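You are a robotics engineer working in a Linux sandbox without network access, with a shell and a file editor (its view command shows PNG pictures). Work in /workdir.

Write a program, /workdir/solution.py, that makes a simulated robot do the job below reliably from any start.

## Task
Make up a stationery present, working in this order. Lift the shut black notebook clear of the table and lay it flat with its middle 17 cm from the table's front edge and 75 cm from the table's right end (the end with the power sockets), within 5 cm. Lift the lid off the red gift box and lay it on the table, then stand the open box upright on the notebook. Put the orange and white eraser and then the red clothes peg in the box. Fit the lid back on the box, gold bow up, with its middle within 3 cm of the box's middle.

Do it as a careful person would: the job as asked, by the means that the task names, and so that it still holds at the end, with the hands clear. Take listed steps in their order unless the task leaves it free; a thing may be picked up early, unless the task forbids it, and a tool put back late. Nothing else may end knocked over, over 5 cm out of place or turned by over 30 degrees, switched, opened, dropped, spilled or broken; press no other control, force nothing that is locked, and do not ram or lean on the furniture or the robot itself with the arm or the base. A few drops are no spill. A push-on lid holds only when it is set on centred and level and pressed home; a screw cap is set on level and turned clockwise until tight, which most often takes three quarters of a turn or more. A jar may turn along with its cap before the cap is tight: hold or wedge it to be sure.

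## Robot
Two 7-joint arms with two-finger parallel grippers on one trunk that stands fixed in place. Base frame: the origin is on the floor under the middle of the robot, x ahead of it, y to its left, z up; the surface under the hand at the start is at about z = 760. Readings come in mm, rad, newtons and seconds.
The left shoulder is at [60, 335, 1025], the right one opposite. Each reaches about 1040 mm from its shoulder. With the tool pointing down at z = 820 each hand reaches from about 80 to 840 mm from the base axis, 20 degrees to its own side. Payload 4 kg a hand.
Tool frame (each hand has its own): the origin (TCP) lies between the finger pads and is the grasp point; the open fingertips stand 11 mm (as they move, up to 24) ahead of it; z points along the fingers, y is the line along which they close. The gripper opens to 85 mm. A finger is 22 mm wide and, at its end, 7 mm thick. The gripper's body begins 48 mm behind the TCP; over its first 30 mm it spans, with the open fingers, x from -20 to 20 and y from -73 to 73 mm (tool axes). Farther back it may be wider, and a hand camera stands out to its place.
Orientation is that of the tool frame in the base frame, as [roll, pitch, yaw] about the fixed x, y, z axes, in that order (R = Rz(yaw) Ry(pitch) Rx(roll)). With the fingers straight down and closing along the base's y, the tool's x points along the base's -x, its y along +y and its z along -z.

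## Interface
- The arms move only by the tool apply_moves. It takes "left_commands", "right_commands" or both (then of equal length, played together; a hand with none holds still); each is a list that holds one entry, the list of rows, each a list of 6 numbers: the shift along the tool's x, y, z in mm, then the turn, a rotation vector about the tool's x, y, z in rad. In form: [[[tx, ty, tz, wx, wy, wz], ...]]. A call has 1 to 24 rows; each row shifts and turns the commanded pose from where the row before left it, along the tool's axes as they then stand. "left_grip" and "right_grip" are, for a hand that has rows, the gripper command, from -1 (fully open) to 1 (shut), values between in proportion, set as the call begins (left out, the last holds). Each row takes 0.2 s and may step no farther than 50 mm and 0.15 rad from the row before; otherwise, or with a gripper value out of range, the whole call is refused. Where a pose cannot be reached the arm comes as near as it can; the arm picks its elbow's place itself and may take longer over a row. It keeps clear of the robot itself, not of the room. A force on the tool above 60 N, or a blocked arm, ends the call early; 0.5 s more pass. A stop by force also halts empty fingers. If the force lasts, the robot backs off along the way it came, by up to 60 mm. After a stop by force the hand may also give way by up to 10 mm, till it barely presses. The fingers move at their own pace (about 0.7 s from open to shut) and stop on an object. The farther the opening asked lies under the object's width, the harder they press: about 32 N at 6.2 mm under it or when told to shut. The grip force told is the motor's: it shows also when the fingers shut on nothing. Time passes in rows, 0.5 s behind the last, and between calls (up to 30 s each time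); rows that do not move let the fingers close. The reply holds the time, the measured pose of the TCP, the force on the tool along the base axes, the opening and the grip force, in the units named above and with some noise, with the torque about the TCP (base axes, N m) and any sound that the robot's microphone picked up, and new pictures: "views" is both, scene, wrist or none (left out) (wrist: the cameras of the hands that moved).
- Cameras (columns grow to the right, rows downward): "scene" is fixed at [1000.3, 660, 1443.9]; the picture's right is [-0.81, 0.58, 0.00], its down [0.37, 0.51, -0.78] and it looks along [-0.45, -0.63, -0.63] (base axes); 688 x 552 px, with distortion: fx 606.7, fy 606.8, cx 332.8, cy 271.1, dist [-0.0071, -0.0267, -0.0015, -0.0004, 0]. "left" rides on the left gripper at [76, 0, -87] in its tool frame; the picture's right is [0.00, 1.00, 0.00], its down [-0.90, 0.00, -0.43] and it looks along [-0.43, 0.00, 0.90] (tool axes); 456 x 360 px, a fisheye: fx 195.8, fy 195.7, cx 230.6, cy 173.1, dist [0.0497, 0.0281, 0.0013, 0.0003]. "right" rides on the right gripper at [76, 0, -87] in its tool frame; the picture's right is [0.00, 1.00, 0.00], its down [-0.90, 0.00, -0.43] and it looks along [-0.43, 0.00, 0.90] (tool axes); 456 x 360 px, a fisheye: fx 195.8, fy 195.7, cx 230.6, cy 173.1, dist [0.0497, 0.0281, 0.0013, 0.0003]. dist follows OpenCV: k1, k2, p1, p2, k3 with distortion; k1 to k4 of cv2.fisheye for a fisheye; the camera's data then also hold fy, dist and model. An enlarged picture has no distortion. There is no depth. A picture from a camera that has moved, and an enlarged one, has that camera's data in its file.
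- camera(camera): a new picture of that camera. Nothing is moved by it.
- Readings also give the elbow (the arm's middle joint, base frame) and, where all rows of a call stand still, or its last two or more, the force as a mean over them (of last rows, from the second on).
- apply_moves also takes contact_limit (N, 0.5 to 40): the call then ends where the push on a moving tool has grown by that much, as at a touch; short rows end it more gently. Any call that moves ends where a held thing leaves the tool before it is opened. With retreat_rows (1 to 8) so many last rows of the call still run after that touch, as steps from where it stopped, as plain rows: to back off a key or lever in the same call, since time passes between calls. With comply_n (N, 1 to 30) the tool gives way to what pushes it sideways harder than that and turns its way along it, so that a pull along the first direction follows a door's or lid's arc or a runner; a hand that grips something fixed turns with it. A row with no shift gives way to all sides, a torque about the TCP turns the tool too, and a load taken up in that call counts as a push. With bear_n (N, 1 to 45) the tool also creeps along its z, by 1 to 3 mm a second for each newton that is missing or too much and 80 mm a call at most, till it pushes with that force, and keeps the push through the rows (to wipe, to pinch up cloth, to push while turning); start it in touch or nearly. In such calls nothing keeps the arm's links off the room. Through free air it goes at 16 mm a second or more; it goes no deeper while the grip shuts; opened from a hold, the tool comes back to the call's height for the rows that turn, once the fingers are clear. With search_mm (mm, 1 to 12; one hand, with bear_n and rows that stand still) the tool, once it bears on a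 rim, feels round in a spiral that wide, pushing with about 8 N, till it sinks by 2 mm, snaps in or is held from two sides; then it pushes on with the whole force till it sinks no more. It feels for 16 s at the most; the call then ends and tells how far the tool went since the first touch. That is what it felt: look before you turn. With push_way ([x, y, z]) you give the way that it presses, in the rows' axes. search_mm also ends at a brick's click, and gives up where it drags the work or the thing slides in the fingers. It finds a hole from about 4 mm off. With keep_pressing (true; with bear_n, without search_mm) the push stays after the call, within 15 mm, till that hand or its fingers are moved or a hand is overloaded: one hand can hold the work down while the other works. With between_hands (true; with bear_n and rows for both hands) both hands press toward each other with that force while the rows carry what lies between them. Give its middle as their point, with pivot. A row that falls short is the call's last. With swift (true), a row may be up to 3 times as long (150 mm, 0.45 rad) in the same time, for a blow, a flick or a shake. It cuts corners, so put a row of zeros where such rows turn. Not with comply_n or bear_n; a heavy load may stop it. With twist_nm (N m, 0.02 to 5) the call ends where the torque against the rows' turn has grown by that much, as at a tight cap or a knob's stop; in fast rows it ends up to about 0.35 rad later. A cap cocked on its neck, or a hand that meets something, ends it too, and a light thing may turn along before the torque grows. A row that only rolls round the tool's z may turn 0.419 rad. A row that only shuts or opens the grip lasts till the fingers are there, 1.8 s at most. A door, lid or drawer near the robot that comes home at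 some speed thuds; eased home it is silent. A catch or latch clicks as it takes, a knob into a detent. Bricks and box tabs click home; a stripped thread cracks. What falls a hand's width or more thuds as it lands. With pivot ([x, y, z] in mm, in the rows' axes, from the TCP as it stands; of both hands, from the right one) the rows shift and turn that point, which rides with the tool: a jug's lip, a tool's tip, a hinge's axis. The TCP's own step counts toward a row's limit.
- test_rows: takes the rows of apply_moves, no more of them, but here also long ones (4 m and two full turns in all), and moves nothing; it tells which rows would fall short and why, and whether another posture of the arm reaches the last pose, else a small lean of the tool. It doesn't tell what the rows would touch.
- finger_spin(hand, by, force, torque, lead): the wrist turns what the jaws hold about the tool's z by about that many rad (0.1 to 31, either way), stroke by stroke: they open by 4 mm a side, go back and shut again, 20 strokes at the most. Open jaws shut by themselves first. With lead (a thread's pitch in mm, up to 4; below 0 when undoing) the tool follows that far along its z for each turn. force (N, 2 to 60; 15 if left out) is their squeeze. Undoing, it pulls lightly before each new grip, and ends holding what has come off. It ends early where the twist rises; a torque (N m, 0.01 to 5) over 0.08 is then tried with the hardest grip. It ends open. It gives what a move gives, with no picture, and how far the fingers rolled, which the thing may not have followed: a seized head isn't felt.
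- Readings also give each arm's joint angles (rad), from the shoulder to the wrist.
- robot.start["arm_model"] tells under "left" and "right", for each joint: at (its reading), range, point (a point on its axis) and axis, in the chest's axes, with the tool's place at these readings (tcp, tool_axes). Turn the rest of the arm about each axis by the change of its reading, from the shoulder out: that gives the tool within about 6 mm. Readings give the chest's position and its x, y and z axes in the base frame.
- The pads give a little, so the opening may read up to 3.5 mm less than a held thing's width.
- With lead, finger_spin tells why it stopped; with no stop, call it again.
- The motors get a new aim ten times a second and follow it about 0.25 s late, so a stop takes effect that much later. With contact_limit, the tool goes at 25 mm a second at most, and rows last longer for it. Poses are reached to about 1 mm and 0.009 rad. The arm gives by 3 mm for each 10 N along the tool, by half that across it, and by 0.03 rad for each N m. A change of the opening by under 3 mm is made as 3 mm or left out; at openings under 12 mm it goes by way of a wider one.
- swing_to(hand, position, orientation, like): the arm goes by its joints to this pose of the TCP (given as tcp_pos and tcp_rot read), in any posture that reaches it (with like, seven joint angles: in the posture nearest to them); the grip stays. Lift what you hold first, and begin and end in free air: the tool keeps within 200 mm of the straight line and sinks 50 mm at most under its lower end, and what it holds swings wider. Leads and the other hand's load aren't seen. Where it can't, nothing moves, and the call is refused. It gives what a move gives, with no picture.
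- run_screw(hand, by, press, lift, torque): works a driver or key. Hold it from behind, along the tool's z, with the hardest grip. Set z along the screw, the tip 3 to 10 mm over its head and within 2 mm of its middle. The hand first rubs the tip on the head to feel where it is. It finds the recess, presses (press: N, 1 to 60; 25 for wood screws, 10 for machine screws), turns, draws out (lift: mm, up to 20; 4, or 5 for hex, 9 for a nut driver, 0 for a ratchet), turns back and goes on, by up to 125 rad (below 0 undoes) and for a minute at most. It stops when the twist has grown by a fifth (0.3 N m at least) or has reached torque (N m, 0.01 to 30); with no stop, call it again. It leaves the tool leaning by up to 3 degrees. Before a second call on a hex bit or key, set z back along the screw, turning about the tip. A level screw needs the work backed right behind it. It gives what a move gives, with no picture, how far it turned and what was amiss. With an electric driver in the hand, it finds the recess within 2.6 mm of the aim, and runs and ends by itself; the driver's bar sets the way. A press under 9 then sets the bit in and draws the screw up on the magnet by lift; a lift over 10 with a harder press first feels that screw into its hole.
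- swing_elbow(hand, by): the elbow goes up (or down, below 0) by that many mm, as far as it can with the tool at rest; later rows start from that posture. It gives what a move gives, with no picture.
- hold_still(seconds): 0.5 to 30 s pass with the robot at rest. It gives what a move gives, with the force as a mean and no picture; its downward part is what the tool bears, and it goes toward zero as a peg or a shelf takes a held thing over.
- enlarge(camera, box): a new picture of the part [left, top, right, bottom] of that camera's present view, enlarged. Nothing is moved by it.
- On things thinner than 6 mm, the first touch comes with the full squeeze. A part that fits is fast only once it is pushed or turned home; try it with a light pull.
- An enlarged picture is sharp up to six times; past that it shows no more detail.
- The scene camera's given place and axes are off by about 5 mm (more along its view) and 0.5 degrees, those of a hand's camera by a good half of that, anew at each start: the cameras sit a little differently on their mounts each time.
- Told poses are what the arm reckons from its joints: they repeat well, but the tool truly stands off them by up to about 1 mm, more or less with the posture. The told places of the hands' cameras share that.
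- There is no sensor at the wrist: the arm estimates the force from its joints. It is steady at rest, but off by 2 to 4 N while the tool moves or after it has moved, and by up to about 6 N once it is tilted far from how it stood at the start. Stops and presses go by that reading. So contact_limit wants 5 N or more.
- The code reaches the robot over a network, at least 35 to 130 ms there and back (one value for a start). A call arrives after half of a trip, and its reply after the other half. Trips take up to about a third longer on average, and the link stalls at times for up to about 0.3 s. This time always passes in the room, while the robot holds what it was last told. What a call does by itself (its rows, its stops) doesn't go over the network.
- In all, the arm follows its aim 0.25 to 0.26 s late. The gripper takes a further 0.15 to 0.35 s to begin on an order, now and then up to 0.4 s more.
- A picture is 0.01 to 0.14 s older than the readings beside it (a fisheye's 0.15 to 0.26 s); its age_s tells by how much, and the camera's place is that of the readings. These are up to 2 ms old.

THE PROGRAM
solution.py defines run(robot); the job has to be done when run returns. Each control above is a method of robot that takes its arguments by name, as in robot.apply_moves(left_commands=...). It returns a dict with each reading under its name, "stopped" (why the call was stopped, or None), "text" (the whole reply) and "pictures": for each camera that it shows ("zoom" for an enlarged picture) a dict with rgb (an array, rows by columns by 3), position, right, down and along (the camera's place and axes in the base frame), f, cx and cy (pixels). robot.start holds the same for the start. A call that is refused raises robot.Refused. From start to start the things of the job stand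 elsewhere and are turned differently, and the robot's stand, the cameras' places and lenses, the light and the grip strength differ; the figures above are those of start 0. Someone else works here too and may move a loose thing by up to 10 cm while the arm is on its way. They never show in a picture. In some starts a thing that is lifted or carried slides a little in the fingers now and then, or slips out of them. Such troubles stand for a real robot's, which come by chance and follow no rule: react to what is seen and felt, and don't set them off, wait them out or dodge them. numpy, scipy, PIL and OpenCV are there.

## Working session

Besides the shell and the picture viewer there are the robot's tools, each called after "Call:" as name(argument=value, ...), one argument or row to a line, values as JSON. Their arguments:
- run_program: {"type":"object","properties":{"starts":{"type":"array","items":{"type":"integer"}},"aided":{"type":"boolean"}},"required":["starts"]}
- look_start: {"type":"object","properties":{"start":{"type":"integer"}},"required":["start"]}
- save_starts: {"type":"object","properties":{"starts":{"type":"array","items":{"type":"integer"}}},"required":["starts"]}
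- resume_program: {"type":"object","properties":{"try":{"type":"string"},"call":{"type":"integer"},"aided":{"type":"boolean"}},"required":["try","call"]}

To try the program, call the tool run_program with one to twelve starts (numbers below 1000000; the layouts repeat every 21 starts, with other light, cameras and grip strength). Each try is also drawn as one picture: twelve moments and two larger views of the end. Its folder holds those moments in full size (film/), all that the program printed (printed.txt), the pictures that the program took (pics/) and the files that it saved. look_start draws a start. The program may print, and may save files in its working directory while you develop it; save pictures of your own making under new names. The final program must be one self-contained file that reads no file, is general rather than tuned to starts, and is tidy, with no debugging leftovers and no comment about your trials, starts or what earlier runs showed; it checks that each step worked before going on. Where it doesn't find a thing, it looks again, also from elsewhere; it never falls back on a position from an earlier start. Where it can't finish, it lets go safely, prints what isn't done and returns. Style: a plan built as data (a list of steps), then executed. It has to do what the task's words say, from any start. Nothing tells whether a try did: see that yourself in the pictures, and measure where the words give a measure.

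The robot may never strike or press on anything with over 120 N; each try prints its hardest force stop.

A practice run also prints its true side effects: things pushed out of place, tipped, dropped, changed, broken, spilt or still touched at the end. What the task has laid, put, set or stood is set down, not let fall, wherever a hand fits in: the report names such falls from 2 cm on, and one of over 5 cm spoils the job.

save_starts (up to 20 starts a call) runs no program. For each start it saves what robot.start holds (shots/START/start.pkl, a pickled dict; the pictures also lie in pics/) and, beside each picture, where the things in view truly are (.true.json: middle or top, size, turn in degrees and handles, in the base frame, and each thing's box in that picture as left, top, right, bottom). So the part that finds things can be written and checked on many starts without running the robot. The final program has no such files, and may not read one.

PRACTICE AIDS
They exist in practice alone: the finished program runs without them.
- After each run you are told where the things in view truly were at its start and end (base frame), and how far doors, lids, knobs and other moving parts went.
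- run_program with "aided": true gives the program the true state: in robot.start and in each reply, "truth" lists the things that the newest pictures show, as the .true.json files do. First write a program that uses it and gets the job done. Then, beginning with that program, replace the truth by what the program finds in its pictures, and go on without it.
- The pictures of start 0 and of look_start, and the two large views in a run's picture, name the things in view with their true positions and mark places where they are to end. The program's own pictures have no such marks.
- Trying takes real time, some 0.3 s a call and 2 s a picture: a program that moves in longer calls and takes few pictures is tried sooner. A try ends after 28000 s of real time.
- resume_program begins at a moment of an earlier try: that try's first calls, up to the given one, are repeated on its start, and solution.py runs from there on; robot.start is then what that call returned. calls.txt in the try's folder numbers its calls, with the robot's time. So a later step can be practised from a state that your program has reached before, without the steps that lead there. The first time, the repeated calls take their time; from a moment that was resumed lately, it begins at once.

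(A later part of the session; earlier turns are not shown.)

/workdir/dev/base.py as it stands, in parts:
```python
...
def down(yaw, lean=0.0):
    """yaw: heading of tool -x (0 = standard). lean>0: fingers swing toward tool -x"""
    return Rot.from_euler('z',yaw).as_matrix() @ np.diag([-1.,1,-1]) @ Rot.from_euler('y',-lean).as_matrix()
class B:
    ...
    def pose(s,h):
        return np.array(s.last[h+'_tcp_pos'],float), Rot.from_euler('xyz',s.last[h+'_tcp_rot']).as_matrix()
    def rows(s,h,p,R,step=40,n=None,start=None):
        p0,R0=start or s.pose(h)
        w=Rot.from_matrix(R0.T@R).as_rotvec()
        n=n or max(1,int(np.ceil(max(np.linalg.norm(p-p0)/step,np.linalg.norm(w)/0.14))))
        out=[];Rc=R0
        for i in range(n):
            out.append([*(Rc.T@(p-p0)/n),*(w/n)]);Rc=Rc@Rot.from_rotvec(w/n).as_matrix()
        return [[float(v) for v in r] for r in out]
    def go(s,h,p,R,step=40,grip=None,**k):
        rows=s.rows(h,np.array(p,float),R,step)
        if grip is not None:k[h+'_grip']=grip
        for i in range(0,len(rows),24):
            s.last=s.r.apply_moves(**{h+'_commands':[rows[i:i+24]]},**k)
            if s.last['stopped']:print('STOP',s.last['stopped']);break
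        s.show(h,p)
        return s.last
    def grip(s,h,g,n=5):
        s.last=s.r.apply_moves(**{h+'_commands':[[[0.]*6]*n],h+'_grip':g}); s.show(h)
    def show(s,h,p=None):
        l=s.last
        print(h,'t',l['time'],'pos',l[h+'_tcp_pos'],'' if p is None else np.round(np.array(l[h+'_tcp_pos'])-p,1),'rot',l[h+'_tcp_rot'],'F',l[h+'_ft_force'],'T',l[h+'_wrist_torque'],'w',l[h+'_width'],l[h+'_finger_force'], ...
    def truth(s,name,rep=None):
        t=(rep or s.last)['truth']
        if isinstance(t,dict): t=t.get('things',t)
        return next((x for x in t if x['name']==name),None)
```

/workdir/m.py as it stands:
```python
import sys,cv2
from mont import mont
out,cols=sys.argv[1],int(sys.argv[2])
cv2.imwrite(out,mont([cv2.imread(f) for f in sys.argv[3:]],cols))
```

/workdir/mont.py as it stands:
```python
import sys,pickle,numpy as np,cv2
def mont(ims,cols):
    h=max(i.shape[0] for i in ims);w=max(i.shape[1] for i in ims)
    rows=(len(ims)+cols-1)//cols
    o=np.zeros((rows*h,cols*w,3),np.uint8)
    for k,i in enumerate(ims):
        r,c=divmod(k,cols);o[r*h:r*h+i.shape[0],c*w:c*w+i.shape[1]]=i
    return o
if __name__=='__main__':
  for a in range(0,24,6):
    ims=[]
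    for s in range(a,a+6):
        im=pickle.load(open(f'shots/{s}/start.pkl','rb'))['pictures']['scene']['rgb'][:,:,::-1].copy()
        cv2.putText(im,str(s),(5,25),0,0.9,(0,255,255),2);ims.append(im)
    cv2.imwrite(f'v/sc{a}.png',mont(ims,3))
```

View /workdir/v/a.png

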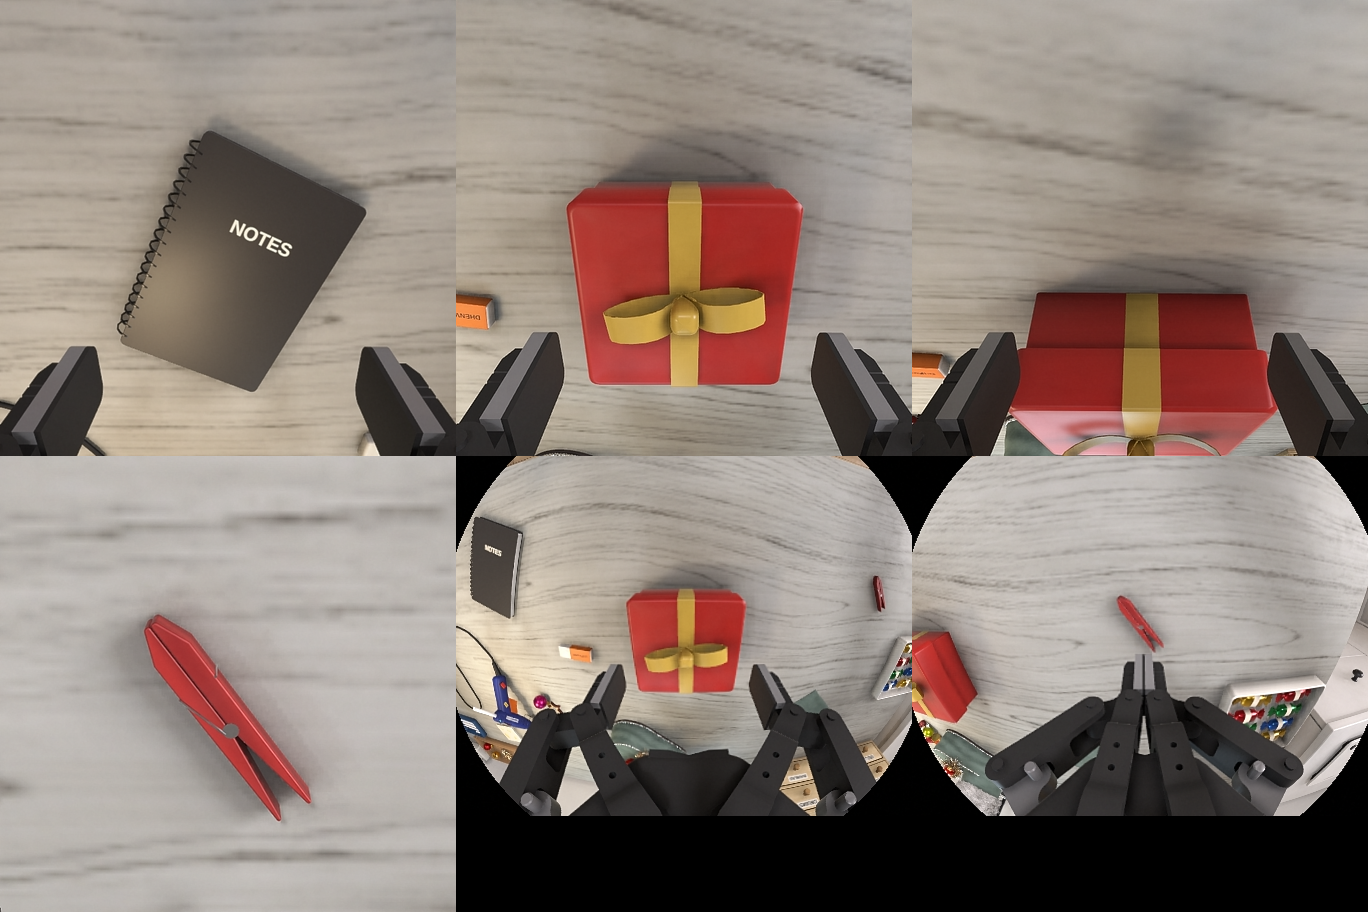

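View /workdir/v/b.png

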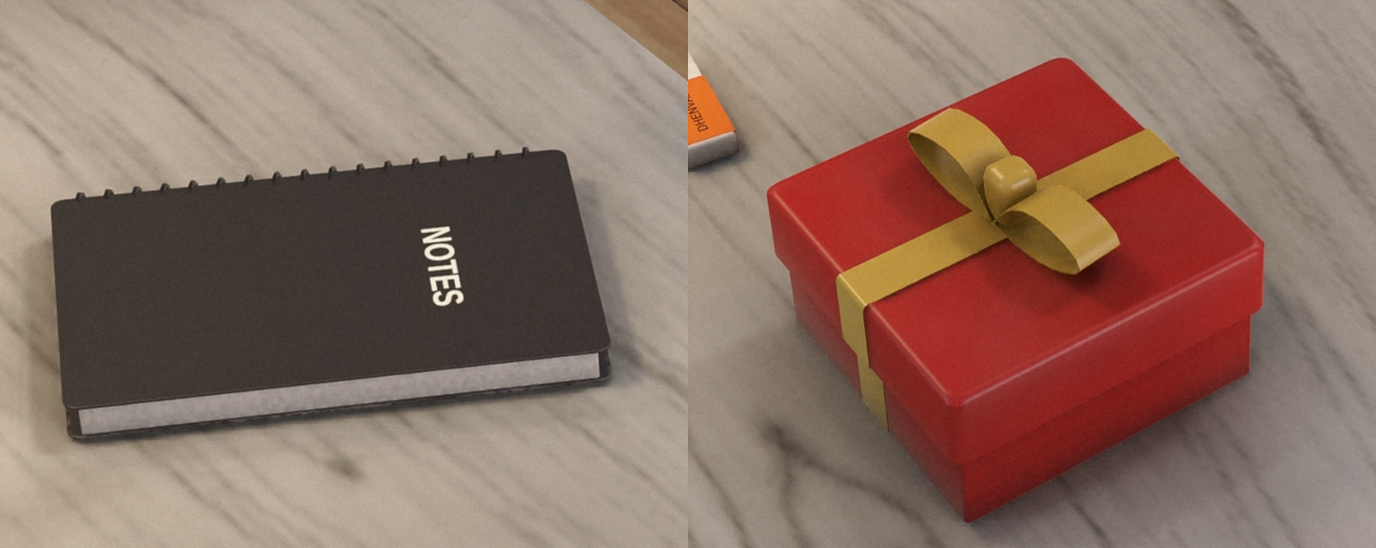

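```bash
cd /workdir; cat >> dev/base.py <<'E'
    def both(s,tl,tr,step=40,**k):
        n=max(len(s.rows('left',*tl,step)),len(s.rows('right',*tr,step)))
        L=s.rows('left',*tl,n=n);R=s.rows('right',*tr,n=n)
        for i in range(0,n,24):
            s.last=s.r.apply_moves(left_commands=[L[i:i+24]],right_commands=[R[i:i+24]],**k)
            if s.last['stopped']:print('STOP',s.last['stopped']);break
        s.show('left',tl[0]);s.show('right',tr[0])
    def spin(s,h,ang):
        n=int(np.ceil(abs(ang)/0.4))
        s.last=s.r.apply_moves(**{h+'_commands':[[[0,0,0,0,0,-ang/n]]*n]});s.show(h)
    def see(s,*names,cam='scene'):
        r=s.r.camera(camera=cam)
        for n in names:
            t=s.truth(n,r);print('   TRUE',n,t and (t['centre'],t['yaw'],t['tilt'],t['foot_top_z']))
        return [s.truth(n,r) for n in names]
def tip(w): return 11+np.sqrt(57.15**2-(w/2-5.5)**2)-43.6
def gcmd(w): return float(1-2*w/85)
E
cat > dev/e2.py <<'E'
def run(robot):
    b=B(robot)
    nb=b.truth('notebook',robot.start)
    c=np.array(nb['centre'])
    for w in (85,60,30,8):
        b.go('right',[500,-400,800],down(0),grip=gcmd(w))
        b.go('right',[500,-400,765],down(0),step=5,contact_limit=6)
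        b.last=robot.hold_still(seconds=0.5);b.show('right');print('tip',w,tip(w))
    b.go('right',[500,-400,830],down(0),grip=gcmd(70))
    yaw=np.radians(nb['yaw'])-np.pi   # closing axis along the long side
    print(yaw)
    b.go('right',[c[0],c[1],810],down(yaw))
    b.go('right',[c[0],c[1],780],down(yaw),step=5,contact_limit=6)
    p,R=b.pose('right')
    b.go('right',[c[0]-30,c[1]-20,p[2]],down(-np.pi),step=15,bear_n=8)
    print(b.last['text'])
    b.see('notebook')
    p,R=b.pose('right')
    b.go('right',p+[0,0,70],R)
    nb,=b.see('notebook')
    c=np.array(nb['centre'])
    b.go('right',[c[0],c[1]-120,860],down(-3*np.pi/2+0.0),grip=gcmd(60))
    b.spin('left',3*np.pi/2)
    lean=0.2
    RL=down(-np.pi/2,lean);RR=down(np.pi/2,lean)
    b.both((np.array([c[0],c[1]+105,850]),RL),(np.array([c[0],c[1]-105,850]),RR),left_grip=gcmd(60))
    b.both((np.array([c[0],c[1]+105,783]),RL),(np.array([c[0],c[1]-105,783]),RR),step=15,contact_limit=8)
    b.see('notebook');b.see(cam='left');b.see(cam='right')
E
cat dev/base.py dev/e2.py > solution.py
```

```text
(no output)
```

Call:
run_program(
  starts=[0],
  aided=true,
)

```text
start 0: the program ran to its end; ended at 43 s after 26 calls; force stops 0; side effects: none; picture: runs/004_start0/film.png
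truly, at the start (base frame, mm): notebook middle [565.0, -224.0, 766.0], turned 65.0 degrees; front strip top [540.0, -50.0, 760.0], turned -90.0 degrees; box lid middle [680.0, 100.0, 822.0], turned -90.0 degrees; craft table middle [845.0, -50.0, 380.0], turned -90.0 degrees; gift box middle [680.0, 100.0, 791.0], turned -90.0 degrees; eraser middle [721.0, -85.0, 766.0], turned -98.0 degrees; clothes peg middle [606.0, 443.0, 764.0], turned -144.0 degrees; red clothes peg leg middle [607.0, 436.0, 764.0], turned to -0.0 degrees (shut 0.0, open 15.0)
truly, at the end (base frame, mm): notebook middle [544.0, -243.0, 766.0], turned 27.0 degrees; front strip top [540.0, -50.0, 760.0], turned -90.0 degrees; box lid middle [680.0, 100.0, 822.0], turned -90.0 degrees; craft table middle [845.0, -50.0, 380.0], turned -90.0 degrees; gift box middle [680.0, 100.0, 791.0], turned -90.0 degrees; eraser middle [721.0, -85.0, 766.0], turned -98.0 degrees; clothes peg middle [606.0, 443.0, 764.0], turned -144.0 degrees; glue gun switch middle [806.0, -301.0, 782.0], turned to 12.0 degrees (shut -12.0, open 12.0); hot glue stick middle [847.0, -307.0, 834.0], turned 11.0 degrees; glitter bauble middle [849.0, -213.0, 775.0], turned 41.0 degrees; glue gun cord middle [796.0, -537.0, 766.0]; glue gun trigger middle [864.0, -304.0, 788.0], turned to -0.0 degrees (shut 0.0, open 20.0); glue gun middle [858.0, -305.0, 800.0], turned 11.0 degrees; wooden star middle [872.0, -194.0, 765.0], turned -170.0 degrees; frosted craft berry middle [888.0, -139.0, 768.0], turned -104.0 degrees; frosted craft berry middle [909.0, -173.0, 768.0], turned -29.0 degrees
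truly, parts that move: red clothes peg leg turns from 0 (shut) to 15 (open) degrees: -0 at the start, -0 to -0 on the way, -0 at the end; glue gun switch turns from -12 (shut) to 12 (open) degrees: 12 at the start, 12 to 12 on the way, 12 at the end; glue gun trigger turns from 0 (shut) to 20 (open) degrees: -0 at the start, -0 to -0 on the way, -0 at the end; glue gun stand turns from 55 (shut) to 0 (open) degrees: -0 at the start, -0 to -0 on the way, -0 at the end
.585, 0.131, 0.777, 0.826]
right t 28.2 pos [535.9, -244.0, 788.1] [ 0.9  0.  -0.4] rot [-3.137, -0.002, 0.005] F [0.6, -0.2, 7.6] T [-0.14, 0.16, 0.23] w 71.0 2.0 q [0.276, 0.731, 0.161, 1.717, -0.173, 0.703, -0.019]
time: 28.2
left_tcp_pos: [431.6, 156.3, 1049.3]
left_tcp_rot: [3.14, -0.002, -3.142]
left_ft_force: [0.4, -1.5, -0.8]
left_wrist_torque: [0.03, -0.03, -0.03]
left_width: 85.1
left_finger_force: 0.0
left_joint angles: [0.038, 0.3, -0.536, 1.538, 0.155, 1.349, 2.553]
left_elbow: [181.0, 332.1, 1428.1]
right_tcp_pos: [535.9, -244.0, 788.1]
right_tcp_rot: [-3.137, -0.002, 0.005]
right_ft_force: [0.6, -0.2, 7.6]
right_wrist_torque: [-0.14, 0.16, 0.23]
right_width: 71.0
right_finger_force: 2.0
right_joint angles: [0.276, 0.731, 0.161, 1.717, -0.173, 0.703, -0.019]
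right_elbow: [332.1, -258.0, 1336.9]
right joints allow a turn about the tool's z of: [3.84, -4.189]
chest position: [0.0, 0.0, 1025.0]
chest axes: [[1.0, 0.0, 0.0002], [0.0, 1.0, -0.0001], [-0.0002, 0.0001, 1.0]]
   TRUE notebook ([544.0, -243.0, 766.0], 27.0, 0, [760.0, 773.0])
right t 29.3 pos [535.8, -244.6, 854.6] [-0.1 -0.6 -3.5] rot [-3.137, -0.004, 0.005] F [-2.9, -0.3, -0.8] T [0.19, -0.47, 0.1] w 70.0 0.1 q [0.29, 0.616, 0.182, 1.669, -0.143, 0.866, -0.044]
   TRUE notebook ([544.0, -243.0, 766.0], 27.0, 0, [760.0, 773.0])
right t 32.3 pos [543.1, -362.4, 860.1] [-0.9  0.6  0.1] rot [3.14, 0.002, -1.576] F [-0.2, 3.0, 0.3] T [-0.48, 0.01, -0.02] w 60.1 0.1 q [0.305, 0.663, 0.597, 1.663, -0.44, 0.955, -1.124]
left t 36.9 pos [432.1, 156.1, 1049.5]  rot [3.138, -0.004, 1.572] F [-0.1, -0.3, 0.2] T [0.03, -0.14, 0.06] w 85.1 0.1 q [1.36, 0.665, 1.646, 1.585, -0.66, 1.602, -1.295]
left t 39.4 pos [543.0, -138.6, 849.0] [-1.  -0.6 -1. ] rot [-3.131, 0.201, 1.572] F [-1.1, -2.5, 0.2] T [0.3, -0.19, 0.14] w 60.4 0.1 q [1.121, 1.175, 1.216, 1.033, -1.251, 1.47, -1.733]
right t 39.4 pos [544.2, -348.0, 849.9] [ 0.2  0.  -0.1] rot [3.14, 0.194, -1.576] F [-2.3, 1.5, 0.3] T [-0.42, -0.39, 0.0] w 60.1 0.0 q [0.141, 0.679, 0.482, 1.656, -0.583, 1.004, -0.97]
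left t 42.8 pos [544.2, -137.3, 784.1] [0.2 0.7 1.1] rot [3.142, 0.203, 1.571] F [-1.0, -0.3, 1.2] T [0.1, -0.07, 0.01] w 60.4 0.0 q [1.126, 1.246, 1.157, 1.1, -1.292, 1.351, -1.672]
right t 42.8 pos [544.1, -347.8, 782.9] [ 0.1  0.2 -0.1] rot [-3.141, 0.199, -1.569] F [0.5, 0.0, -0.3] T [0.05, -0.04, 0.26] w 60.1 0.1 q [0.108, 0.792, 0.433, 1.703, -0.677, 0.866, -0.866]
   TRUE notebook ([544.0, -243.0, 766.0], 27.0, 0, [760.0, 773.0])
```

```bash
cd /workdir/runs/004_start0; head -32 printed.txt | cut -c1-170; ls pics; cd /workdir; P=runs/004_start0/pics; python3 m.py v/a.png 3 $P/024_scene.png $P/025_left.png $P/026_right.png
```

```text
right t 3.3 pos [500.7, -399.0, 800.4] [0.7 1.  0.4] rot [3.14, 0.0, 3.142] F [-2.5, -0.8, -0.8] T [-0.04, -0.44, 0.1] w 85.1 0.0 q [-0.572, 0.761, -0.639, 1.819, 0.627, 
STOP stopped in row 8 (right hand): the force on the tool changed by as much as was asked; the commanded pose now lies on the row's line, as far along as the tool got
right t 5.6 pos [500.2, -399.8, 770.5] [0.2 0.2 5.5] rot [3.14, -0.002, 3.142] F [-0.2, 0.7, 0.7] T [-0.18, -0.07, 0.13] w 85.1 0.6 q [-0.546, 0.813, -0.595, 1.838, 0.677
right t 6.7 pos [500.4, -399.9, 770.5]  rot [3.14, 0.0, 3.142] F [0.1, 0.7, 0.2] T [-0.18, -0.05, 0.14] w 85.1 0.2 q [-0.546, 0.813, -0.595, 1.838, 0.677, 0.705, 2.704]
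tip 85 10.955969740094183
right t 8.7 pos [499.4, -400.6, 798.8] [-0.6 -0.6 -1.2] rot [3.14, -0.002, 3.142] F [-1.9, 0.9, 0.0] T [-0.15, -0.35, 0.04] w 60.1 0.0 q [-0.578, 0.764, -0.642, 1.822, 0.
STOP stopped in row 6 (right hand): the force on the tool changed by as much as was asked; the commanded pose now lies on the row's line, as far along as the tool got
right t 10.5 pos [499.7, -400.6, 778.4] [-0.3 -0.6 13.4] rot [3.14, -0.003, -3.141] F [-1.0, -0.2, 1.9] T [-0.05, -0.32, 0.08] w 60.4 0.1 q [-0.559, 0.801, -0.613, 1.833,
right t 11.5 pos [500.0, -399.7, 778.7]  rot [-3.138, 0.004, -3.141] F [-1.0, -0.4, 1.2] T [0.05, -0.24, -0.04] w 60.4 0.1 q [-0.552, 0.796, -0.607, 1.84, 0.674, 0.717, 2
tip 60 19.032087891155435
right t 12.8 pos [499.8, -399.9, 799.7] [-0.2  0.1 -0.3] rot [3.14, -0.004, -3.142] F [-0.5, 0.2, -0.3] T [0.24, -0.11, 0.06] w 30.4 0.0 q [-0.579, 0.766, -0.648, 1.819, 
STOP stopped in row 5 (right hand): the force on the tool changed by as much as was asked; the commanded pose now lies on the row's line, as far along as the tool got
right t 14.4 pos [500.0, -399.7, 783.1] [ 0.   0.3 18.1] rot [3.14, -0.004, -3.142] F [-1.3, 0.2, 3.6] T [-0.07, 0.0, 0.23] w 30.0 0.1 q [-0.564, 0.794, -0.623, 1.827, 0.
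right t 15.4 pos [500.1, -400.0, 783.0]  rot [3.14, -0.004, -3.142] F [-1.0, 0.0, 3.1] T [-0.06, -0.01, 0.24] w 30.0 0.0 q [-0.564, 0.794, -0.623, 1.827, 0.661, 0.742, 2.
tip 30 23.754880001646704
right t 16.7 pos [499.7, -400.3, 799.8] [-0.3 -0.3 -0.2] rot [-3.138, 0.004, -3.142] F [-1.3, 0.0, -0.9] T [-0.05, -0.18, -0.1] w 8.2 0.1 q [-0.578, 0.761, -0.644, 1.829,
STOP stopped in row 5 (right hand): the force on the tool changed by as much as was asked; the commanded pose now lies on the row's line, as far along as the tool got
right t 18.3 pos [499.1, -399.1, 783.8] [-0.9  0.9 18.8] rot [-3.14, 0.004, -3.14] F [-0.5, -1.5, 3.7] T [0.1, -0.13, 0.22] w 8.2 0.3 q [-0.562, 0.787, -0.621, 1.84, 0.67
right t 19.3 pos [499.9, -399.8, 783.8]  rot [-3.138, 0.004, -3.142] F [-0.3, -1.2, 2.0] T [0.14, 0.02, 0.1] w 8.2 0.0 q [-0.562, 0.789, -0.621, 1.838, 0.67, 0.731, 2.705
tip 8 24.530311569253676
right t 20.3 pos [499.9, -400.6, 830.1] [-0.1 -0.6  0.1] rot [-3.141, 0.0, 3.141] F [-0.6, 0.8, -0.4] T [-0.11, -0.03, -0.13] w 70.0 0.1 q [-0.613, 0.717, -0.696, 1.798, 
-2.007128639793479
right t 24.0 pos [564.3, -223.2, 810.9] [-0.7  0.8  0.9] rot [3.141, 0.0, 1.135] F [-1.6, 1.1, 0.3] T [-0.1, -0.3, 0.12] w 70.0 0.1 q [0.126, 0.752, -0.133, 1.569, 0.124,
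STOP stopped in row 7 (right hand): the force on the tool changed by as much as was asked; the commanded pose now lies on the row's line, as far along as the tool got
right t 25.9 pos [564.4, -224.2, 788.5] [-0.6 -0.2  8.5] rot [-3.14, 0.0, 1.135] F [-0.5, 1.7, 2.6] T [-0.3, -0.08, 0.35] w 70.0 0.0 q [0.126, 0.789, -0.129, 1.585, 0.131
right t 28.2 pos [535.9, -244.0, 788.1] [ 0.9  0.  -0.4] rot [-3.137, -0.002, 0.005] F [0.6, -0.2, 7.6] T [-0.14, 0.16, 0.23] w 71.0 2.0 q [0.276, 0.731, 0.161, 1.717, -0
time: 28.2
left_tcp_pos: [431.6, 156.3, 1049.3]
left_tcp_rot: [3.14, -0.002, -3.142]
left_ft_force: [0.4, -1.5, -0.8]
left_wrist_torque: [0.03, -0.03, -0.03]
left_width: 85.1
000_left.json
000_left.png
000_right.json
000_right.png
000_scene.json
000_scene.png
021_scene.json
021_scene.png
023_scene.json
023_scene.png
030_scene.json
030_scene.png
031_left.json
031_left.png
032_right.json
032_right.png[ WARN:0@0.008] global loadsave.cpp:275 findDecoder imread_('runs/004_start0/pics/024_scene.png'): can't open/read file: check file path/integrity
[ WARN:0@0.008] global loadsave.cpp:275 findDecoder imread_('runs/004_start0/pics/025_left.png'): can't open/read file: check file path/integrity
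[ WARN:0@0.008] global loadsave.cpp:275 findDecoder imread_('runs/004_start0/pics/026_right.png'): can't open/read file: check file path/integrity
Traceback (most recent call last):
  File "/workdir/m.py", line 4, in <module>
    cv2.imwrite(out,mont([cv2.imread(f) for f in sys.argv[3:]],cols))
                    ~~~~^^^^^^^^^^^^^^^^^^^^^^^^^^^^^^^^^^^^^^^^^^^^
  File "/workdir/mont.py", line 3, in mont
    h=max(i.shape[0] for i in ims);w=max(i.shape[1] for i in ims)
  File "/workdir/mont.py", line 3, in <genexpr>
    h=max(i.shape[0] for i in ims);w=max(i.shape[1] for i in ims)
          ^^^^^^^
AttributeError: 'NoneType' object has no attribute 'shape'
```

View /workdir/v/a.png

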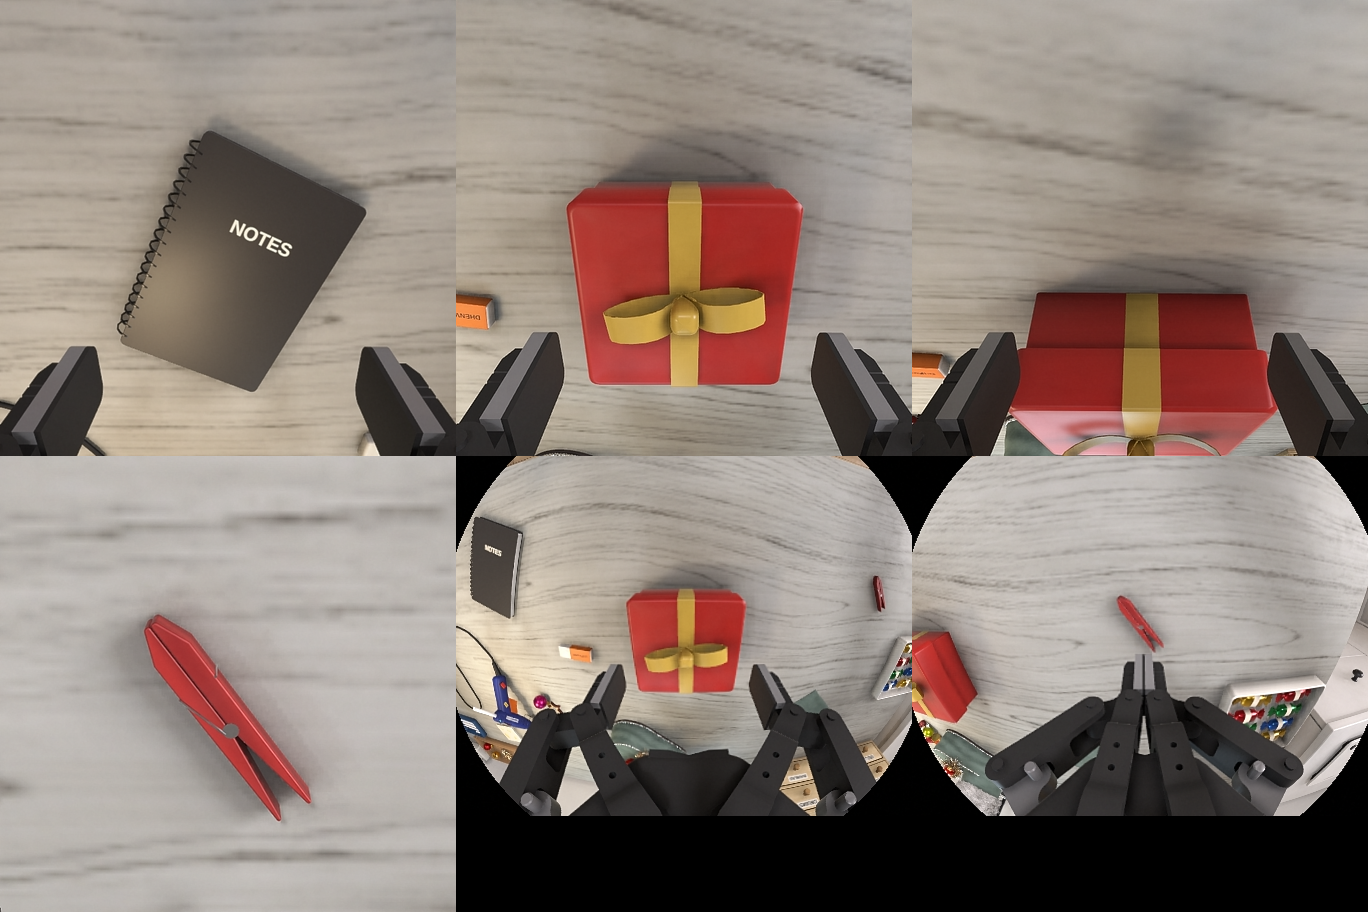

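```bash
cd /workdir; P=runs/004_start0/pics; python3 m.py v/a.png 3 $P/030_scene.png $P/031_left.png $P/032_right.png; tail -12 runs/004_start0/calls.txt
```

```text
15 25.9 s apply_moves
16 28.2 s apply_moves
17 28.3 s camera
18 29.3 s apply_moves
19 29.3 s camera
20 32.3 s apply_moves
21 36.9 s apply_moves
22 39.4 s apply_moves
23 42.8 s apply_moves
24 42.9 s camera
25 42.9 s camera
26 43.0 s camera
```

View /workdir/v/a.png

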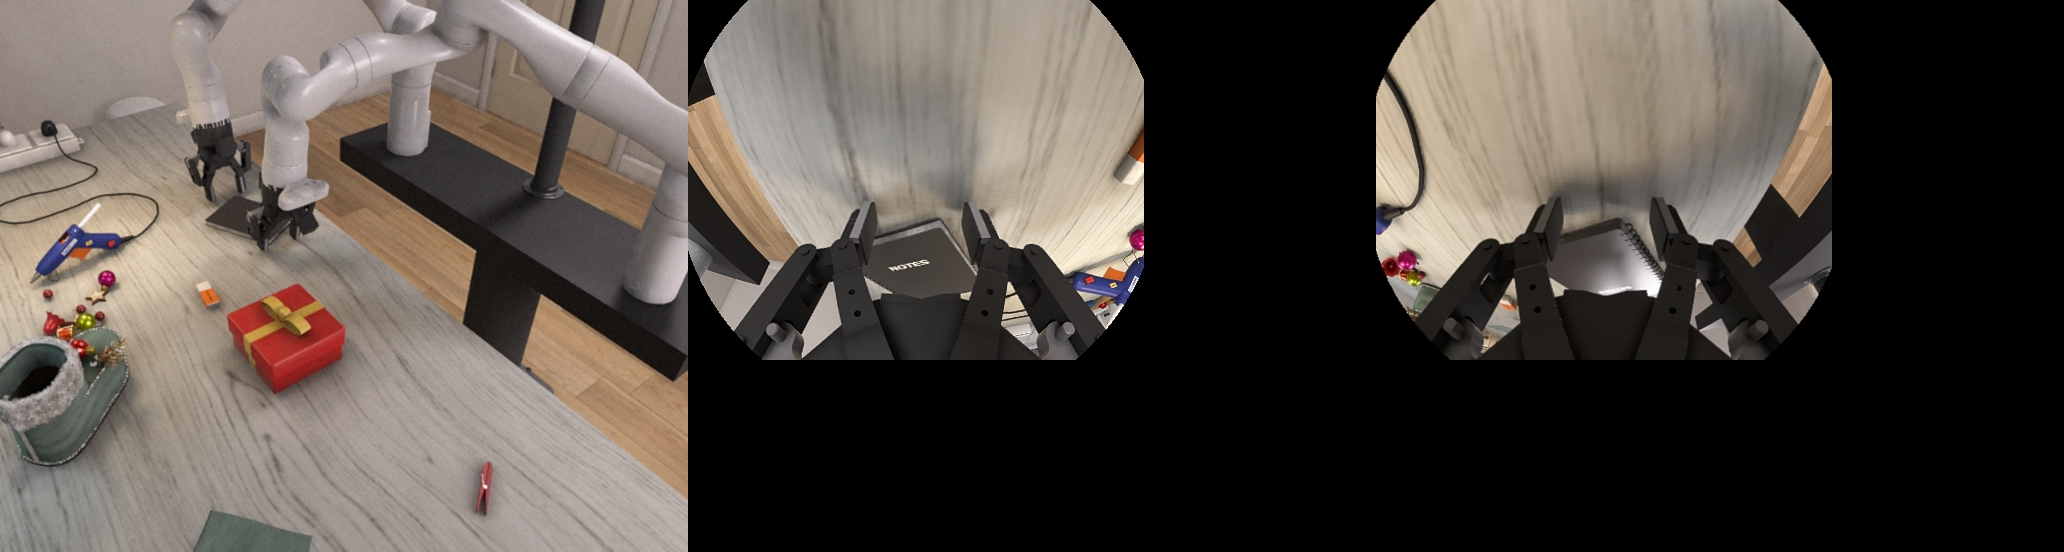

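```bash
cd /workdir; cat > dev/e3.py <<'E'
def run(robot):
    b=B(robot)
    nb=b.truth('notebook',robot.start)
    c=np.array(nb['centre'])
    yaw=np.radians(nb['yaw'])-np.pi   # closing axis along the long side
    b.go('right',[c[0],c[1],810],down(yaw),grip=gcmd(82))
    b.go('right',[c[0],c[1],775],down(yaw),step=5,contact_limit=6)
    b.last=robot.apply_moves(right_commands=[[[0.]*6]*5],bear_n=14,keep_pressing=True);b.show('right')
    p,R=b.pose('right')
    b.go('right',[c[0]-30,c[1]-100,p[2]],R,step=10,bear_n=14,keep_pressing=True)
    b.see('notebook')
    b.go('right',[c[0]-30,c[1]-100,p[2]],down(-np.pi),step=10,bear_n=14,keep_pressing=True)
    b.see('notebook')
    b.go('right',[c[0]-30,c[1]-20,p[2]],down(-np.pi),step=25,bear_n=14)
    b.see('notebook')
    p,R=b.pose('right')
    b.go('right',p+[0,0,70],R)
    nb,=b.see('notebook')
    c=np.array(nb['centre']);a=np.radians(nb['yaw'])
    u=np.array([-np.sin(a),np.cos(a),0])
    b.go('right',c-u*120+[0,0,95],down(-3*np.pi/2+a),grip=gcmd(60))
    b.spin('left',3*np.pi/2)
    lean=0.2
    RL=down(-np.pi/2+a,lean);RR=down(np.pi/2+a,lean)
    b.both((c+u*105+[0,0,85],RL),(c-u*105+[0,0,85],RR),left_grip=gcmd(60))
    z=760+1.5+(tip(60)-.5)*np.cos(lean)+11*np.sin(lean)-c[2]
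    b.both((c+u*105+[0,0,z],RL),(c-u*105+[0,0,z],RR),step=15,contact_limit=8)
    b.both((c+u*93+[0,0,z],RL),(c-u*93+[0,0,z],RR),step=5)
    for d in (90,88,86):
        b.both((c+u*d+[0,0,z],RL),(c-u*d+[0,0,z],RR),step=1)
    b.see('notebook')
    (pl,_),(pr,_)=b.pose('left'),b.pose('right')
    b.both((pl+[0,0,50],RL),(pr+[0,0,50],RR),step=8)
    b.see('notebook');b.see(cam='left')
    (pl,_),(pr,_)=b.pose('left'),b.pose('right')
    d=np.array([580,-120,0])-c;d[2]=0
    b.both((pl+d,RL),(pr+d,RR),step=12)
    b.see('notebook')
E
cat dev/base.py dev/e3.py > solution.py
```

```text
(no output)
```

Call:
run_program(
  starts=[0],
  aided=true,
)

```text
start 0: the program ran to its end; ended at 39 s after 25 calls; force stops 0; side effects: notebook is still touched; picture: runs/005_start0/film.png
truly, at the start (base frame, mm): notebook middle [565.0, -224.0, 766.0], turned 65.0 degrees; front strip top [540.0, -50.0, 760.0], turned -90.0 degrees; box lid middle [680.0, 100.0, 822.0], turned -90.0 degrees; craft table middle [845.0, -50.0, 380.0], turned -90.0 degrees; gift box middle [680.0, 100.0, 791.0], turned -90.0 degrees; eraser middle [721.0, -85.0, 766.0], turned -98.0 degrees; clothes peg middle [606.0, 443.0, 764.0], turned -144.0 degrees; red clothes peg leg middle [607.0, 436.0, 764.0], turned to -0.0 degrees (shut 0.0, open 15.0)
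truly, at the end (base frame, mm): notebook middle [580.0, -121.0, 816.0], turned 11.0 degrees; front strip top [540.0, -50.0, 760.0], turned -90.0 degrees; box lid middle [680.0, 100.0, 822.0], turned -90.0 degrees; craft table middle [845.0, -50.0, 380.0], turned -90.0 degrees; gift box middle [680.0, 100.0, 791.0], turned -90.0 degrees; eraser middle [721.0, -85.0, 766.0], turned -98.0 degrees; clothes peg middle [606.0, 443.0, 764.0], turned -144.0 degrees; glue gun switch middle [806.0, -301.0, 782.0], turned to 12.0 degrees (shut -12.0, open 12.0); glitter bauble middle [849.0, -213.0, 775.0], turned 41.0 degrees; hot glue stick middle [847.0, -307.0, 834.0], turned 11.0 degrees; wooden star middle [872.0, -194.0, 765.0], turned -170.0 degrees; glue gun trigger middle [864.0, -304.0, 788.0], turned to -0.0 degrees (shut 0.0, open 20.0); glue gun middle [858.0, -305.0, 800.0], turned 11.0 degrees; frosted craft berry middle [888.0, -139.0, 768.0], turned -104.0 degrees; frosted craft berry middle [909.0, -173.0, 768.0], turned -29.0 degrees; glitter bauble middle [909.0, -128.0, 775.0], turned 173.0 degrees
truly, parts that move: red clothes peg leg turns from 0 (shut) to 15 (open) degrees: -0 at the start, -0 to -0 on the way, -0 at the end; glue gun switch turns from -12 (shut) to 12 (open) degrees: 12 at the start, 12 to 12 on the way, 12 at the end; glue gun trigger turns from 0 (shut) to 20 (open) degrees: -0 at the start, -0 to -0 on the way, -0 at the end; glue gun stand turns from 55 (shut) to 0 (open) degrees: -0 at the start, -0 to -0 on the way, -0 at the end
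09, 1.595, -0.532, 0.902, -0.827]
left t 29.7 pos [523.0, -152.0, 781.9] [-0.3 -0.3  0.1] rot [3.138, 0.197, 1.759] F [-1.2, -0.4, 0.5] T [0.03, -0.23, -0.03] w 60.4 0.2 q [1.223, 1.262, 1.225, 1.173, -1.337, 1.326, -1.862]
right t 29.7 pos [559.1, -333.6, 782.4] [0.4 0.7 0.6] rot [-3.141, 0.199, -1.379] F [-2.7, -1.8, 0.1] T [0.1, -0.55, -0.1] w 60.1 0.0 q [0.059, 0.813, 0.307, 1.607, -0.536, 0.892, -0.846]
left t 30.9 pos [524.0, -154.7, 781.6] [ 0.2 -0.  -0.2] rot [3.138, 0.199, 1.766] F [-0.4, -2.1, 0.6] T [0.24, 0.07, -0.05] w 60.4 0.1 q [1.222, 1.264, 1.225, 1.164, -1.337, 1.326, -1.878]
right t 30.9 pos [558.2, -331.7, 781.5] [ 0.  -0.4 -0.3] rot [-3.141, 0.199, -1.379] F [-1.4, -1.3, 0.0] T [0.27, -0.38, -0.08] w 60.1 0.0 q [0.063, 0.813, 0.305, 1.613, -0.538, 0.887, -0.846]
left t 32.0 pos [524.3, -154.8, 782.3] [0.1 1.8 0.5] rot [-3.138, 0.202, 1.761] F [-1.3, 2.9, 0.0] T [0.12, -0.12, -0.07] w 60.4 0.3 q [1.215, 1.262, 1.22, 1.159, -1.339, 1.332, -1.871]
right t 32.0 pos [558.0, -331.4, 781.7] [ 0.2 -2.  -0.1] rot [-3.14, 0.195, -1.382] F [0.6, -3.6, 0.0] T [-0.1, -0.2, 0.04] w 60.1 0.6 q [0.068, 0.81, 0.309, 1.616, -0.538, 0.883, -0.852]
left t 33.6 pos [524.5, -155.5, 782.5] [-0.1  3.1  0.7] rot [-3.14, 0.192, 1.764] F [-4.8, 9.5, 1.1] T [0.0, -0.25, -0.15] w 60.4 0.9 q [1.215, 1.265, 1.223, 1.143, -1.328, 1.335, -1.89]
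right t 33.6 pos [558.4, -331.7, 782.4] [ 1.  -4.3  0.6] rot [3.14, 0.196, -1.382] F [1.9, -8.7, -1.5] T [-0.13, -0.27, -0.07] w 60.1 0.3 q [0.068, 0.812, 0.311, 1.609, -0.532, 0.89, -0.855]
   TRUE notebook ([542.0, -244.0, 767.0], 11.0, 0, [760.0, 774.0])
left t 35.8 pos [524.1, -155.4, 830.5] [-0.4  0.1 -2. ] rot [3.14, 0.201, 1.765] F [-2.4, 7.6, -1.4] T [0.03, -0.08, -0.02] w 60.4 0.3 q [1.22, 1.201, 1.258, 1.126, -1.29, 1.396, -1.915]
right t 35.8 pos [558.7, -331.7, 832.1] [ 0.3  0.  -0.3] rot [3.14, 0.195, -1.379] F [0.2, -6.6, -1.6] T [-0.35, -0.24, -0.1] w 60.1 0.3 q [0.086, 0.731, 0.339, 1.578, -0.489, 0.997, -0.902]
   TRUE notebook ([542.0, -244.0, 816.0], 11.0, 1, [808.0, 824.0])
left t 38.7 pos [562.6, -32.9, 829.7] [-0.5 -0.5 -0.8] rot [3.138, 0.204, 1.761] F [-3.3, 7.0, -1.1] T [0.16, -0.21, -0.2] w 60.4 0.0 q [1.1, 1.143, 1.26, 1.346, -1.283, 1.381, -1.592]
right t 38.7 pos [596.9, -209.0, 834.3] [-0.8 -0.3  2.2] rot [3.141, 0.197, -1.38] F [3.3, -7.2, -0.7] T [-0.34, -0.23, 0.02] w 60.1 0.4 q [0.293, 0.798, 0.33, 1.422, -0.504, 1.038, -1.157]
   TRUE notebook ([580.0, -121.0, 816.0], 11.0, 2, [807.0, 826.0])
```

```bash
cd /workdir; head -16 runs/005_start0/printed.txt | cut -c1-170
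```

```text
right t 3.5 pos [565.2, -223.1, 808.9] [ 0.2  0.9 -1.1] rot [-3.138, 0.004, 1.135] F [-0.6, 0.7, -0.6] T [-0.28, -0.3, 0.25] w 82.5 0.2 q [0.066, 0.77, -0.234, 1.56, 0.22
STOP stopped in row 7 (right hand): the force on the tool changed by as much as was asked; the commanded pose now lies on the row's line, as far along as the tool got
right t 5.6 pos [566.0, -223.8, 787.5] [ 1.   0.2 12.5] rot [-3.14, -0.005, 1.138] F [-2.4, 0.3, 4.3] T [-0.2, -0.03, -0.06] w 73.6 2.3 q [0.063, 0.805, -0.23, 1.578, 0.2
right t 7.7 pos [566.6, -224.3, 785.1]  rot [3.14, -0.002, 1.138] F [-3.9, -1.1, 14.1] T [-0.03, 0.15, -0.04] w 80.5 5.5 q [0.066, 0.808, -0.225, 1.58, 0.232, 0.778, 0.74
right t 10.4 pos [537.3, -319.5, 784.5] [ 2.3  4.5 -0.6] rot [3.136, -0.009, 1.135] F [0.8, 5.9, 13.9] T [-0.14, 0.09, -0.11] w 81.5 6.3 q [-0.141, 0.745, -0.243, 1.737, 
   TRUE notebook ([536.0, -320.0, 766.0], 65.0, 0, [760.0, 773.0])
STOP stopped in row 3 (right hand): the held thing left the tool; the commanded pose is now the measured one
right t 11.5 pos [534.9, -323.2, 785.1] [-0.1  0.8  0. ] rot [3.134, -0.005, 1.012] F [-2.0, -0.1, 3.4] T [-0.19, -0.28, 0.12] w 79.9 0.6 q [-0.124, 0.737, -0.208, 1.745,
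   TRUE notebook ([536.0, -320.0, 766.0], 65.0, 0, [760.0, 773.0])
right t 13.8 pos [539.4, -244.9, 784.7] [ 4.4 -0.9 -0.4] rot [3.135, -0.012, 0.007] F [-0.3, -3.4, 12.6] T [-0.03, -0.41, 0.31] w 80.9 6.2 q [0.234, 0.737, 0.086, 1.714, 
   TRUE notebook ([541.0, -243.0, 766.0], 11.0, 0, [760.0, 773.0])
right t 15.3 pos [536.4, -244.5, 846.6] [-3.   0.4 -8.1] rot [3.142, -0.003, 0.0] F [-1.0, 0.4, -1.6] T [0.1, -0.3, -0.04] w 81.8 0.1 q [0.234, 0.628, 0.091, 1.67, -0.072
   TRUE notebook ([541.0, -243.0, 766.0], 11.0, 0, [760.0, 773.0])
right t 17.9 pos [564.4, -360.6, 861.2] [0.5 0.2 0.2] rot [3.142, 0.007, -1.384] F [-2.5, 0.4, -1.0] T [-0.14, -0.27, -0.24] w 60.1 0.1 q [0.213, 0.675, 0.456, 1.58, -0.3
left t 22.6 pos [432.0, 156.4, 1049.1]  rot [-3.14, 0.002, 1.575] F [-0.2, -1.2, 0.5] T [-0.04, -0.31, 0.04] w 85.1 0.0 q [1.353, 0.663, 1.641, 1.585, -0.663, 1.604, -1.2
left t 25.1 pos [519.6, -139.8, 849.7] [-1.4  0.1 -1.3] rot [3.14, 0.193, 1.761] F [-0.6, -0.5, 0.4] T [-0.17, -0.11, -0.08] w 60.4 0.1 q [1.23, 1.164, 1.283, 1.168, -1.2
```

```bash
cd /workdir; cat > dev/e4.py <<'E'
def run(robot):
    b=B(robot);h='left'
    k=np.array(b.truth('gift box',robot.start)['centre'])
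    R=down(np.pi/2)
    b.go(h,[k[0],k[1],900],R,grip=gcmd(45))
    b.go(h,[k[0],k[1],853],R,step=10,contact_limit=8)
    robot.camera(camera=h)
    b.grip(h,1);b.see('box lid','gift box',cam=h)
    for dz in (3,8,15,25,60):
        b.go(h,[k[0],k[1],853+dz],R,step=4)
    b.see('box lid','gift box');robot.camera(camera=h)
    b.go(h,[k[0],k[1]+110,853+60],R);robot.camera(camera=h)
    robot.enlarge(camera='scene',box=[220,270,360,400])
    robot.enlarge(camera=h,box=[130,20,330,220])
    for off in ((0,0),(2,0),(3.5,0),(5,0),(0,2),(0,3.5),(0,5)):
        print('OFFSET',off)
        lid,box=b.see('box lid','gift box',cam=h)
        p,_=b.pose(h)
        d=np.array(box['centre'])-lid['centre']+[*off,0]
        b.go(h,[p[0]+d[0],p[1]+d[1],853+36],R)
        b.go(h,[p[0]+d[0],p[1]+d[1],850],R,step=4,contact_limit=8)
        b.see('box lid','gift box',cam=h)
        b.go(h,[p[0]+d[0],p[1]+d[1],853+40],R,step=8)
E
cat dev/base.py dev/e4.py > solution.py
```

```text
(no output)
```

Call:
run_program(
  starts=[0],
  aided=true,
)

```text
start 0: the program ran to its end; ended at 48 s after 51 calls; force stops 0; side effects: gift box lid is still touched; picture: runs/006_start0/film.png
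truly, at the start (base frame, mm): notebook middle [565.0, -224.0, 766.0], turned 65.0 degrees; front strip top [540.0, -50.0, 760.0], turned -90.0 degrees; box lid middle [680.0, 100.0, 822.0], turned -90.0 degrees; craft table middle [845.0, -50.0, 380.0], turned -90.0 degrees; gift box middle [680.0, 100.0, 791.0], turned -90.0 degrees; eraser middle [721.0, -85.0, 766.0], turned -98.0 degrees; clothes peg middle [606.0, 443.0, 764.0], turned -144.0 degrees; red clothes peg leg middle [607.0, 436.0, 764.0], turned to -0.0 degrees (shut 0.0, open 15.0)
truly, at the end (base frame, mm): notebook middle [565.0, -224.0, 766.0], turned 65.0 degrees; front strip top [540.0, -50.0, 760.0], turned -90.0 degrees; box lid middle [679.0, 100.0, 864.0], turned -96.0 degrees; craft table middle [845.0, -50.0, 380.0], turned -90.0 degrees; gift box middle [679.0, 93.0, 791.0], turned -96.0 degrees; eraser middle [721.0, -85.0, 766.0], turned -98.0 degrees; clothes peg middle [606.0, 443.0, 764.0], turned -144.0 degrees; gold fir sprig middle [913.0, 19.0, 834.0], turned -138.0 degrees; mirror bauble middle [944.0, -7.0, 834.0], turned 140.0 degrees; velvet boot ornament middle [976.0, 19.0, 826.0], turned -138.0 degrees; frosted craft berry middle [888.0, -139.0, 768.0], turned -104.0 degrees; glitter bauble middle [909.0, -128.0, 775.0], turned 173.0 degrees; drum ornament middle [945.0, -122.0, 773.0], turned -25.0 degrees; red clothes peg leg middle [607.0, 436.0, 764.0], turned to -0.0 degrees (shut 0.0, open 15.0); wooden star middle [915.0, -154.0, 765.0], turned -158.0 degrees; glitter bauble middle [849.0, -213.0, 775.0], turned 41.0 degrees
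truly, parts that move: red clothes peg leg turns from 0 (shut) to 15 (open) degrees: -0 at the start, -0 to -0 on the way, -0 at the end
52.8] [-0.5 -0.4  2.8] rot [-3.14, -0.002, -1.567] F [0.1, -1.3, 2.9] T [0.29, -0.15, 0.13] w 18.2 32.0 q [0.323, 1.023, -0.096, 0.819, 0.084, 1.302, 1.171]
   TRUE box lid ([681.0, 100.0, 822.0], -95.0, 0, [796.0, 848.0])
   TRUE gift box ([681.0, 99.0, 791.0], -96.0, 0, [760.0, 822.0])
left t 38.1 pos [679.9, 98.3, 890.9] [-0.2  0.3 -2.1] rot [3.136, -0.005, -1.573] F [0.2, -0.6, -0.3] T [0.08, -0.13, -0.11] w 18.2 31.6 q [0.319, 1.0, -0.103, 0.742, 0.08, 1.407, 1.183]
OFFSET (0, 3.5)
   TRUE box lid ([681.0, 101.0, 860.0], -96.0, 0, [834.0, 886.0])
   TRUE gift box ([681.0, 101.0, 791.0], -95.0, 0, [760.0, 822.0])
left t 39.1 pos [680.4, 102.6, 888.1] [ 0.5  0.8 -0.9] rot [3.14, 0.003, -1.572] F [-0.1, -0.1, -0.6] T [-0.02, -0.03, 0.07] w 18.2 31.8 q [0.318, 0.997, -0.099, 0.759, 0.087, 1.391, 1.185]
STOP stopped in row 9 (left hand): the force on the tool changed by as much as was asked; the commanded pose now lies on the row's line, as far along as the tool got
left t 41.4 pos [680.9, 102.4, 865.6] [ 1.   0.6 15.6] rot [3.14, -0.004, -1.573] F [0.8, 0.1, -0.6] T [0.0, 0.08, 0.11] w 18.2 32.0 q [0.312, 1.012, -0.103, 0.798, 0.087, 1.335, 1.183]
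   TRUE box lid ([682.0, 102.0, 837.0], -96.0, 12, [798.0, 876.0])
   TRUE gift box ([681.0, 96.0, 791.0], -96.0, 0, [760.0, 822.0])
left t 42.9 pos [678.8, 100.6, 893.2] [-1.1 -1.2  0.2] rot [-3.136, 0.003, -1.564] F [0.1, -0.1, -0.1] T [0.02, -0.04, -0.06] w 18.2 32.0 q [0.323, 0.986, -0.099, 0.766, 0.089, 1.389, 1.169]
OFFSET (0, 5)
   TRUE box lid ([680.0, 100.0, 864.0], -96.0, 11, [826.0, 903.0])
   TRUE gift box ([680.0, 95.0, 791.0], -96.0, 0, [760.0, 822.0])
left t 43.6 pos [679.3, 100.8, 889.1] [0.5 0.2 0.1] rot [3.134, 0.002, -1.571] F [0.2, -0.7, 0.1] T [0.0, -0.13, 0.2] w 18.2 31.8 q [0.319, 1.0, -0.103, 0.747, 0.087, 1.403, 1.182]
STOP stopped in row 10 (left hand): the force on the tool changed by as much as was asked; the commanded pose now lies on the row's line, as far along as the tool got
left t 46.2 pos [679.4, 101.4, 863.0] [ 0.6  0.8 13. ] rot [3.136, -0.007, -1.572] F [-0.2, -0.9, 0.6] T [-0.05, -0.07, -0.02] w 18.2 31.9 q [0.311, 1.014, -0.108, 0.805, 0.087, 1.33, 1.182]
   TRUE box lid ([680.0, 101.0, 834.0], -96.0, 13, [795.0, 874.0])
   TRUE gift box ([680.0, 94.0, 791.0], -96.0, 0, [760.0, 822.0])
left t 47.6 pos [677.9, 100.0, 892.7] [-0.9 -0.6 -0.3] rot [-3.135, 0.007, -1.572] F [0.1, -0.7, -0.5] T [0.11, -0.08, 0.05] w 18.2 31.8 q [0.325, 0.984, -0.103, 0.771, 0.096, 1.386, 1.175]
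```

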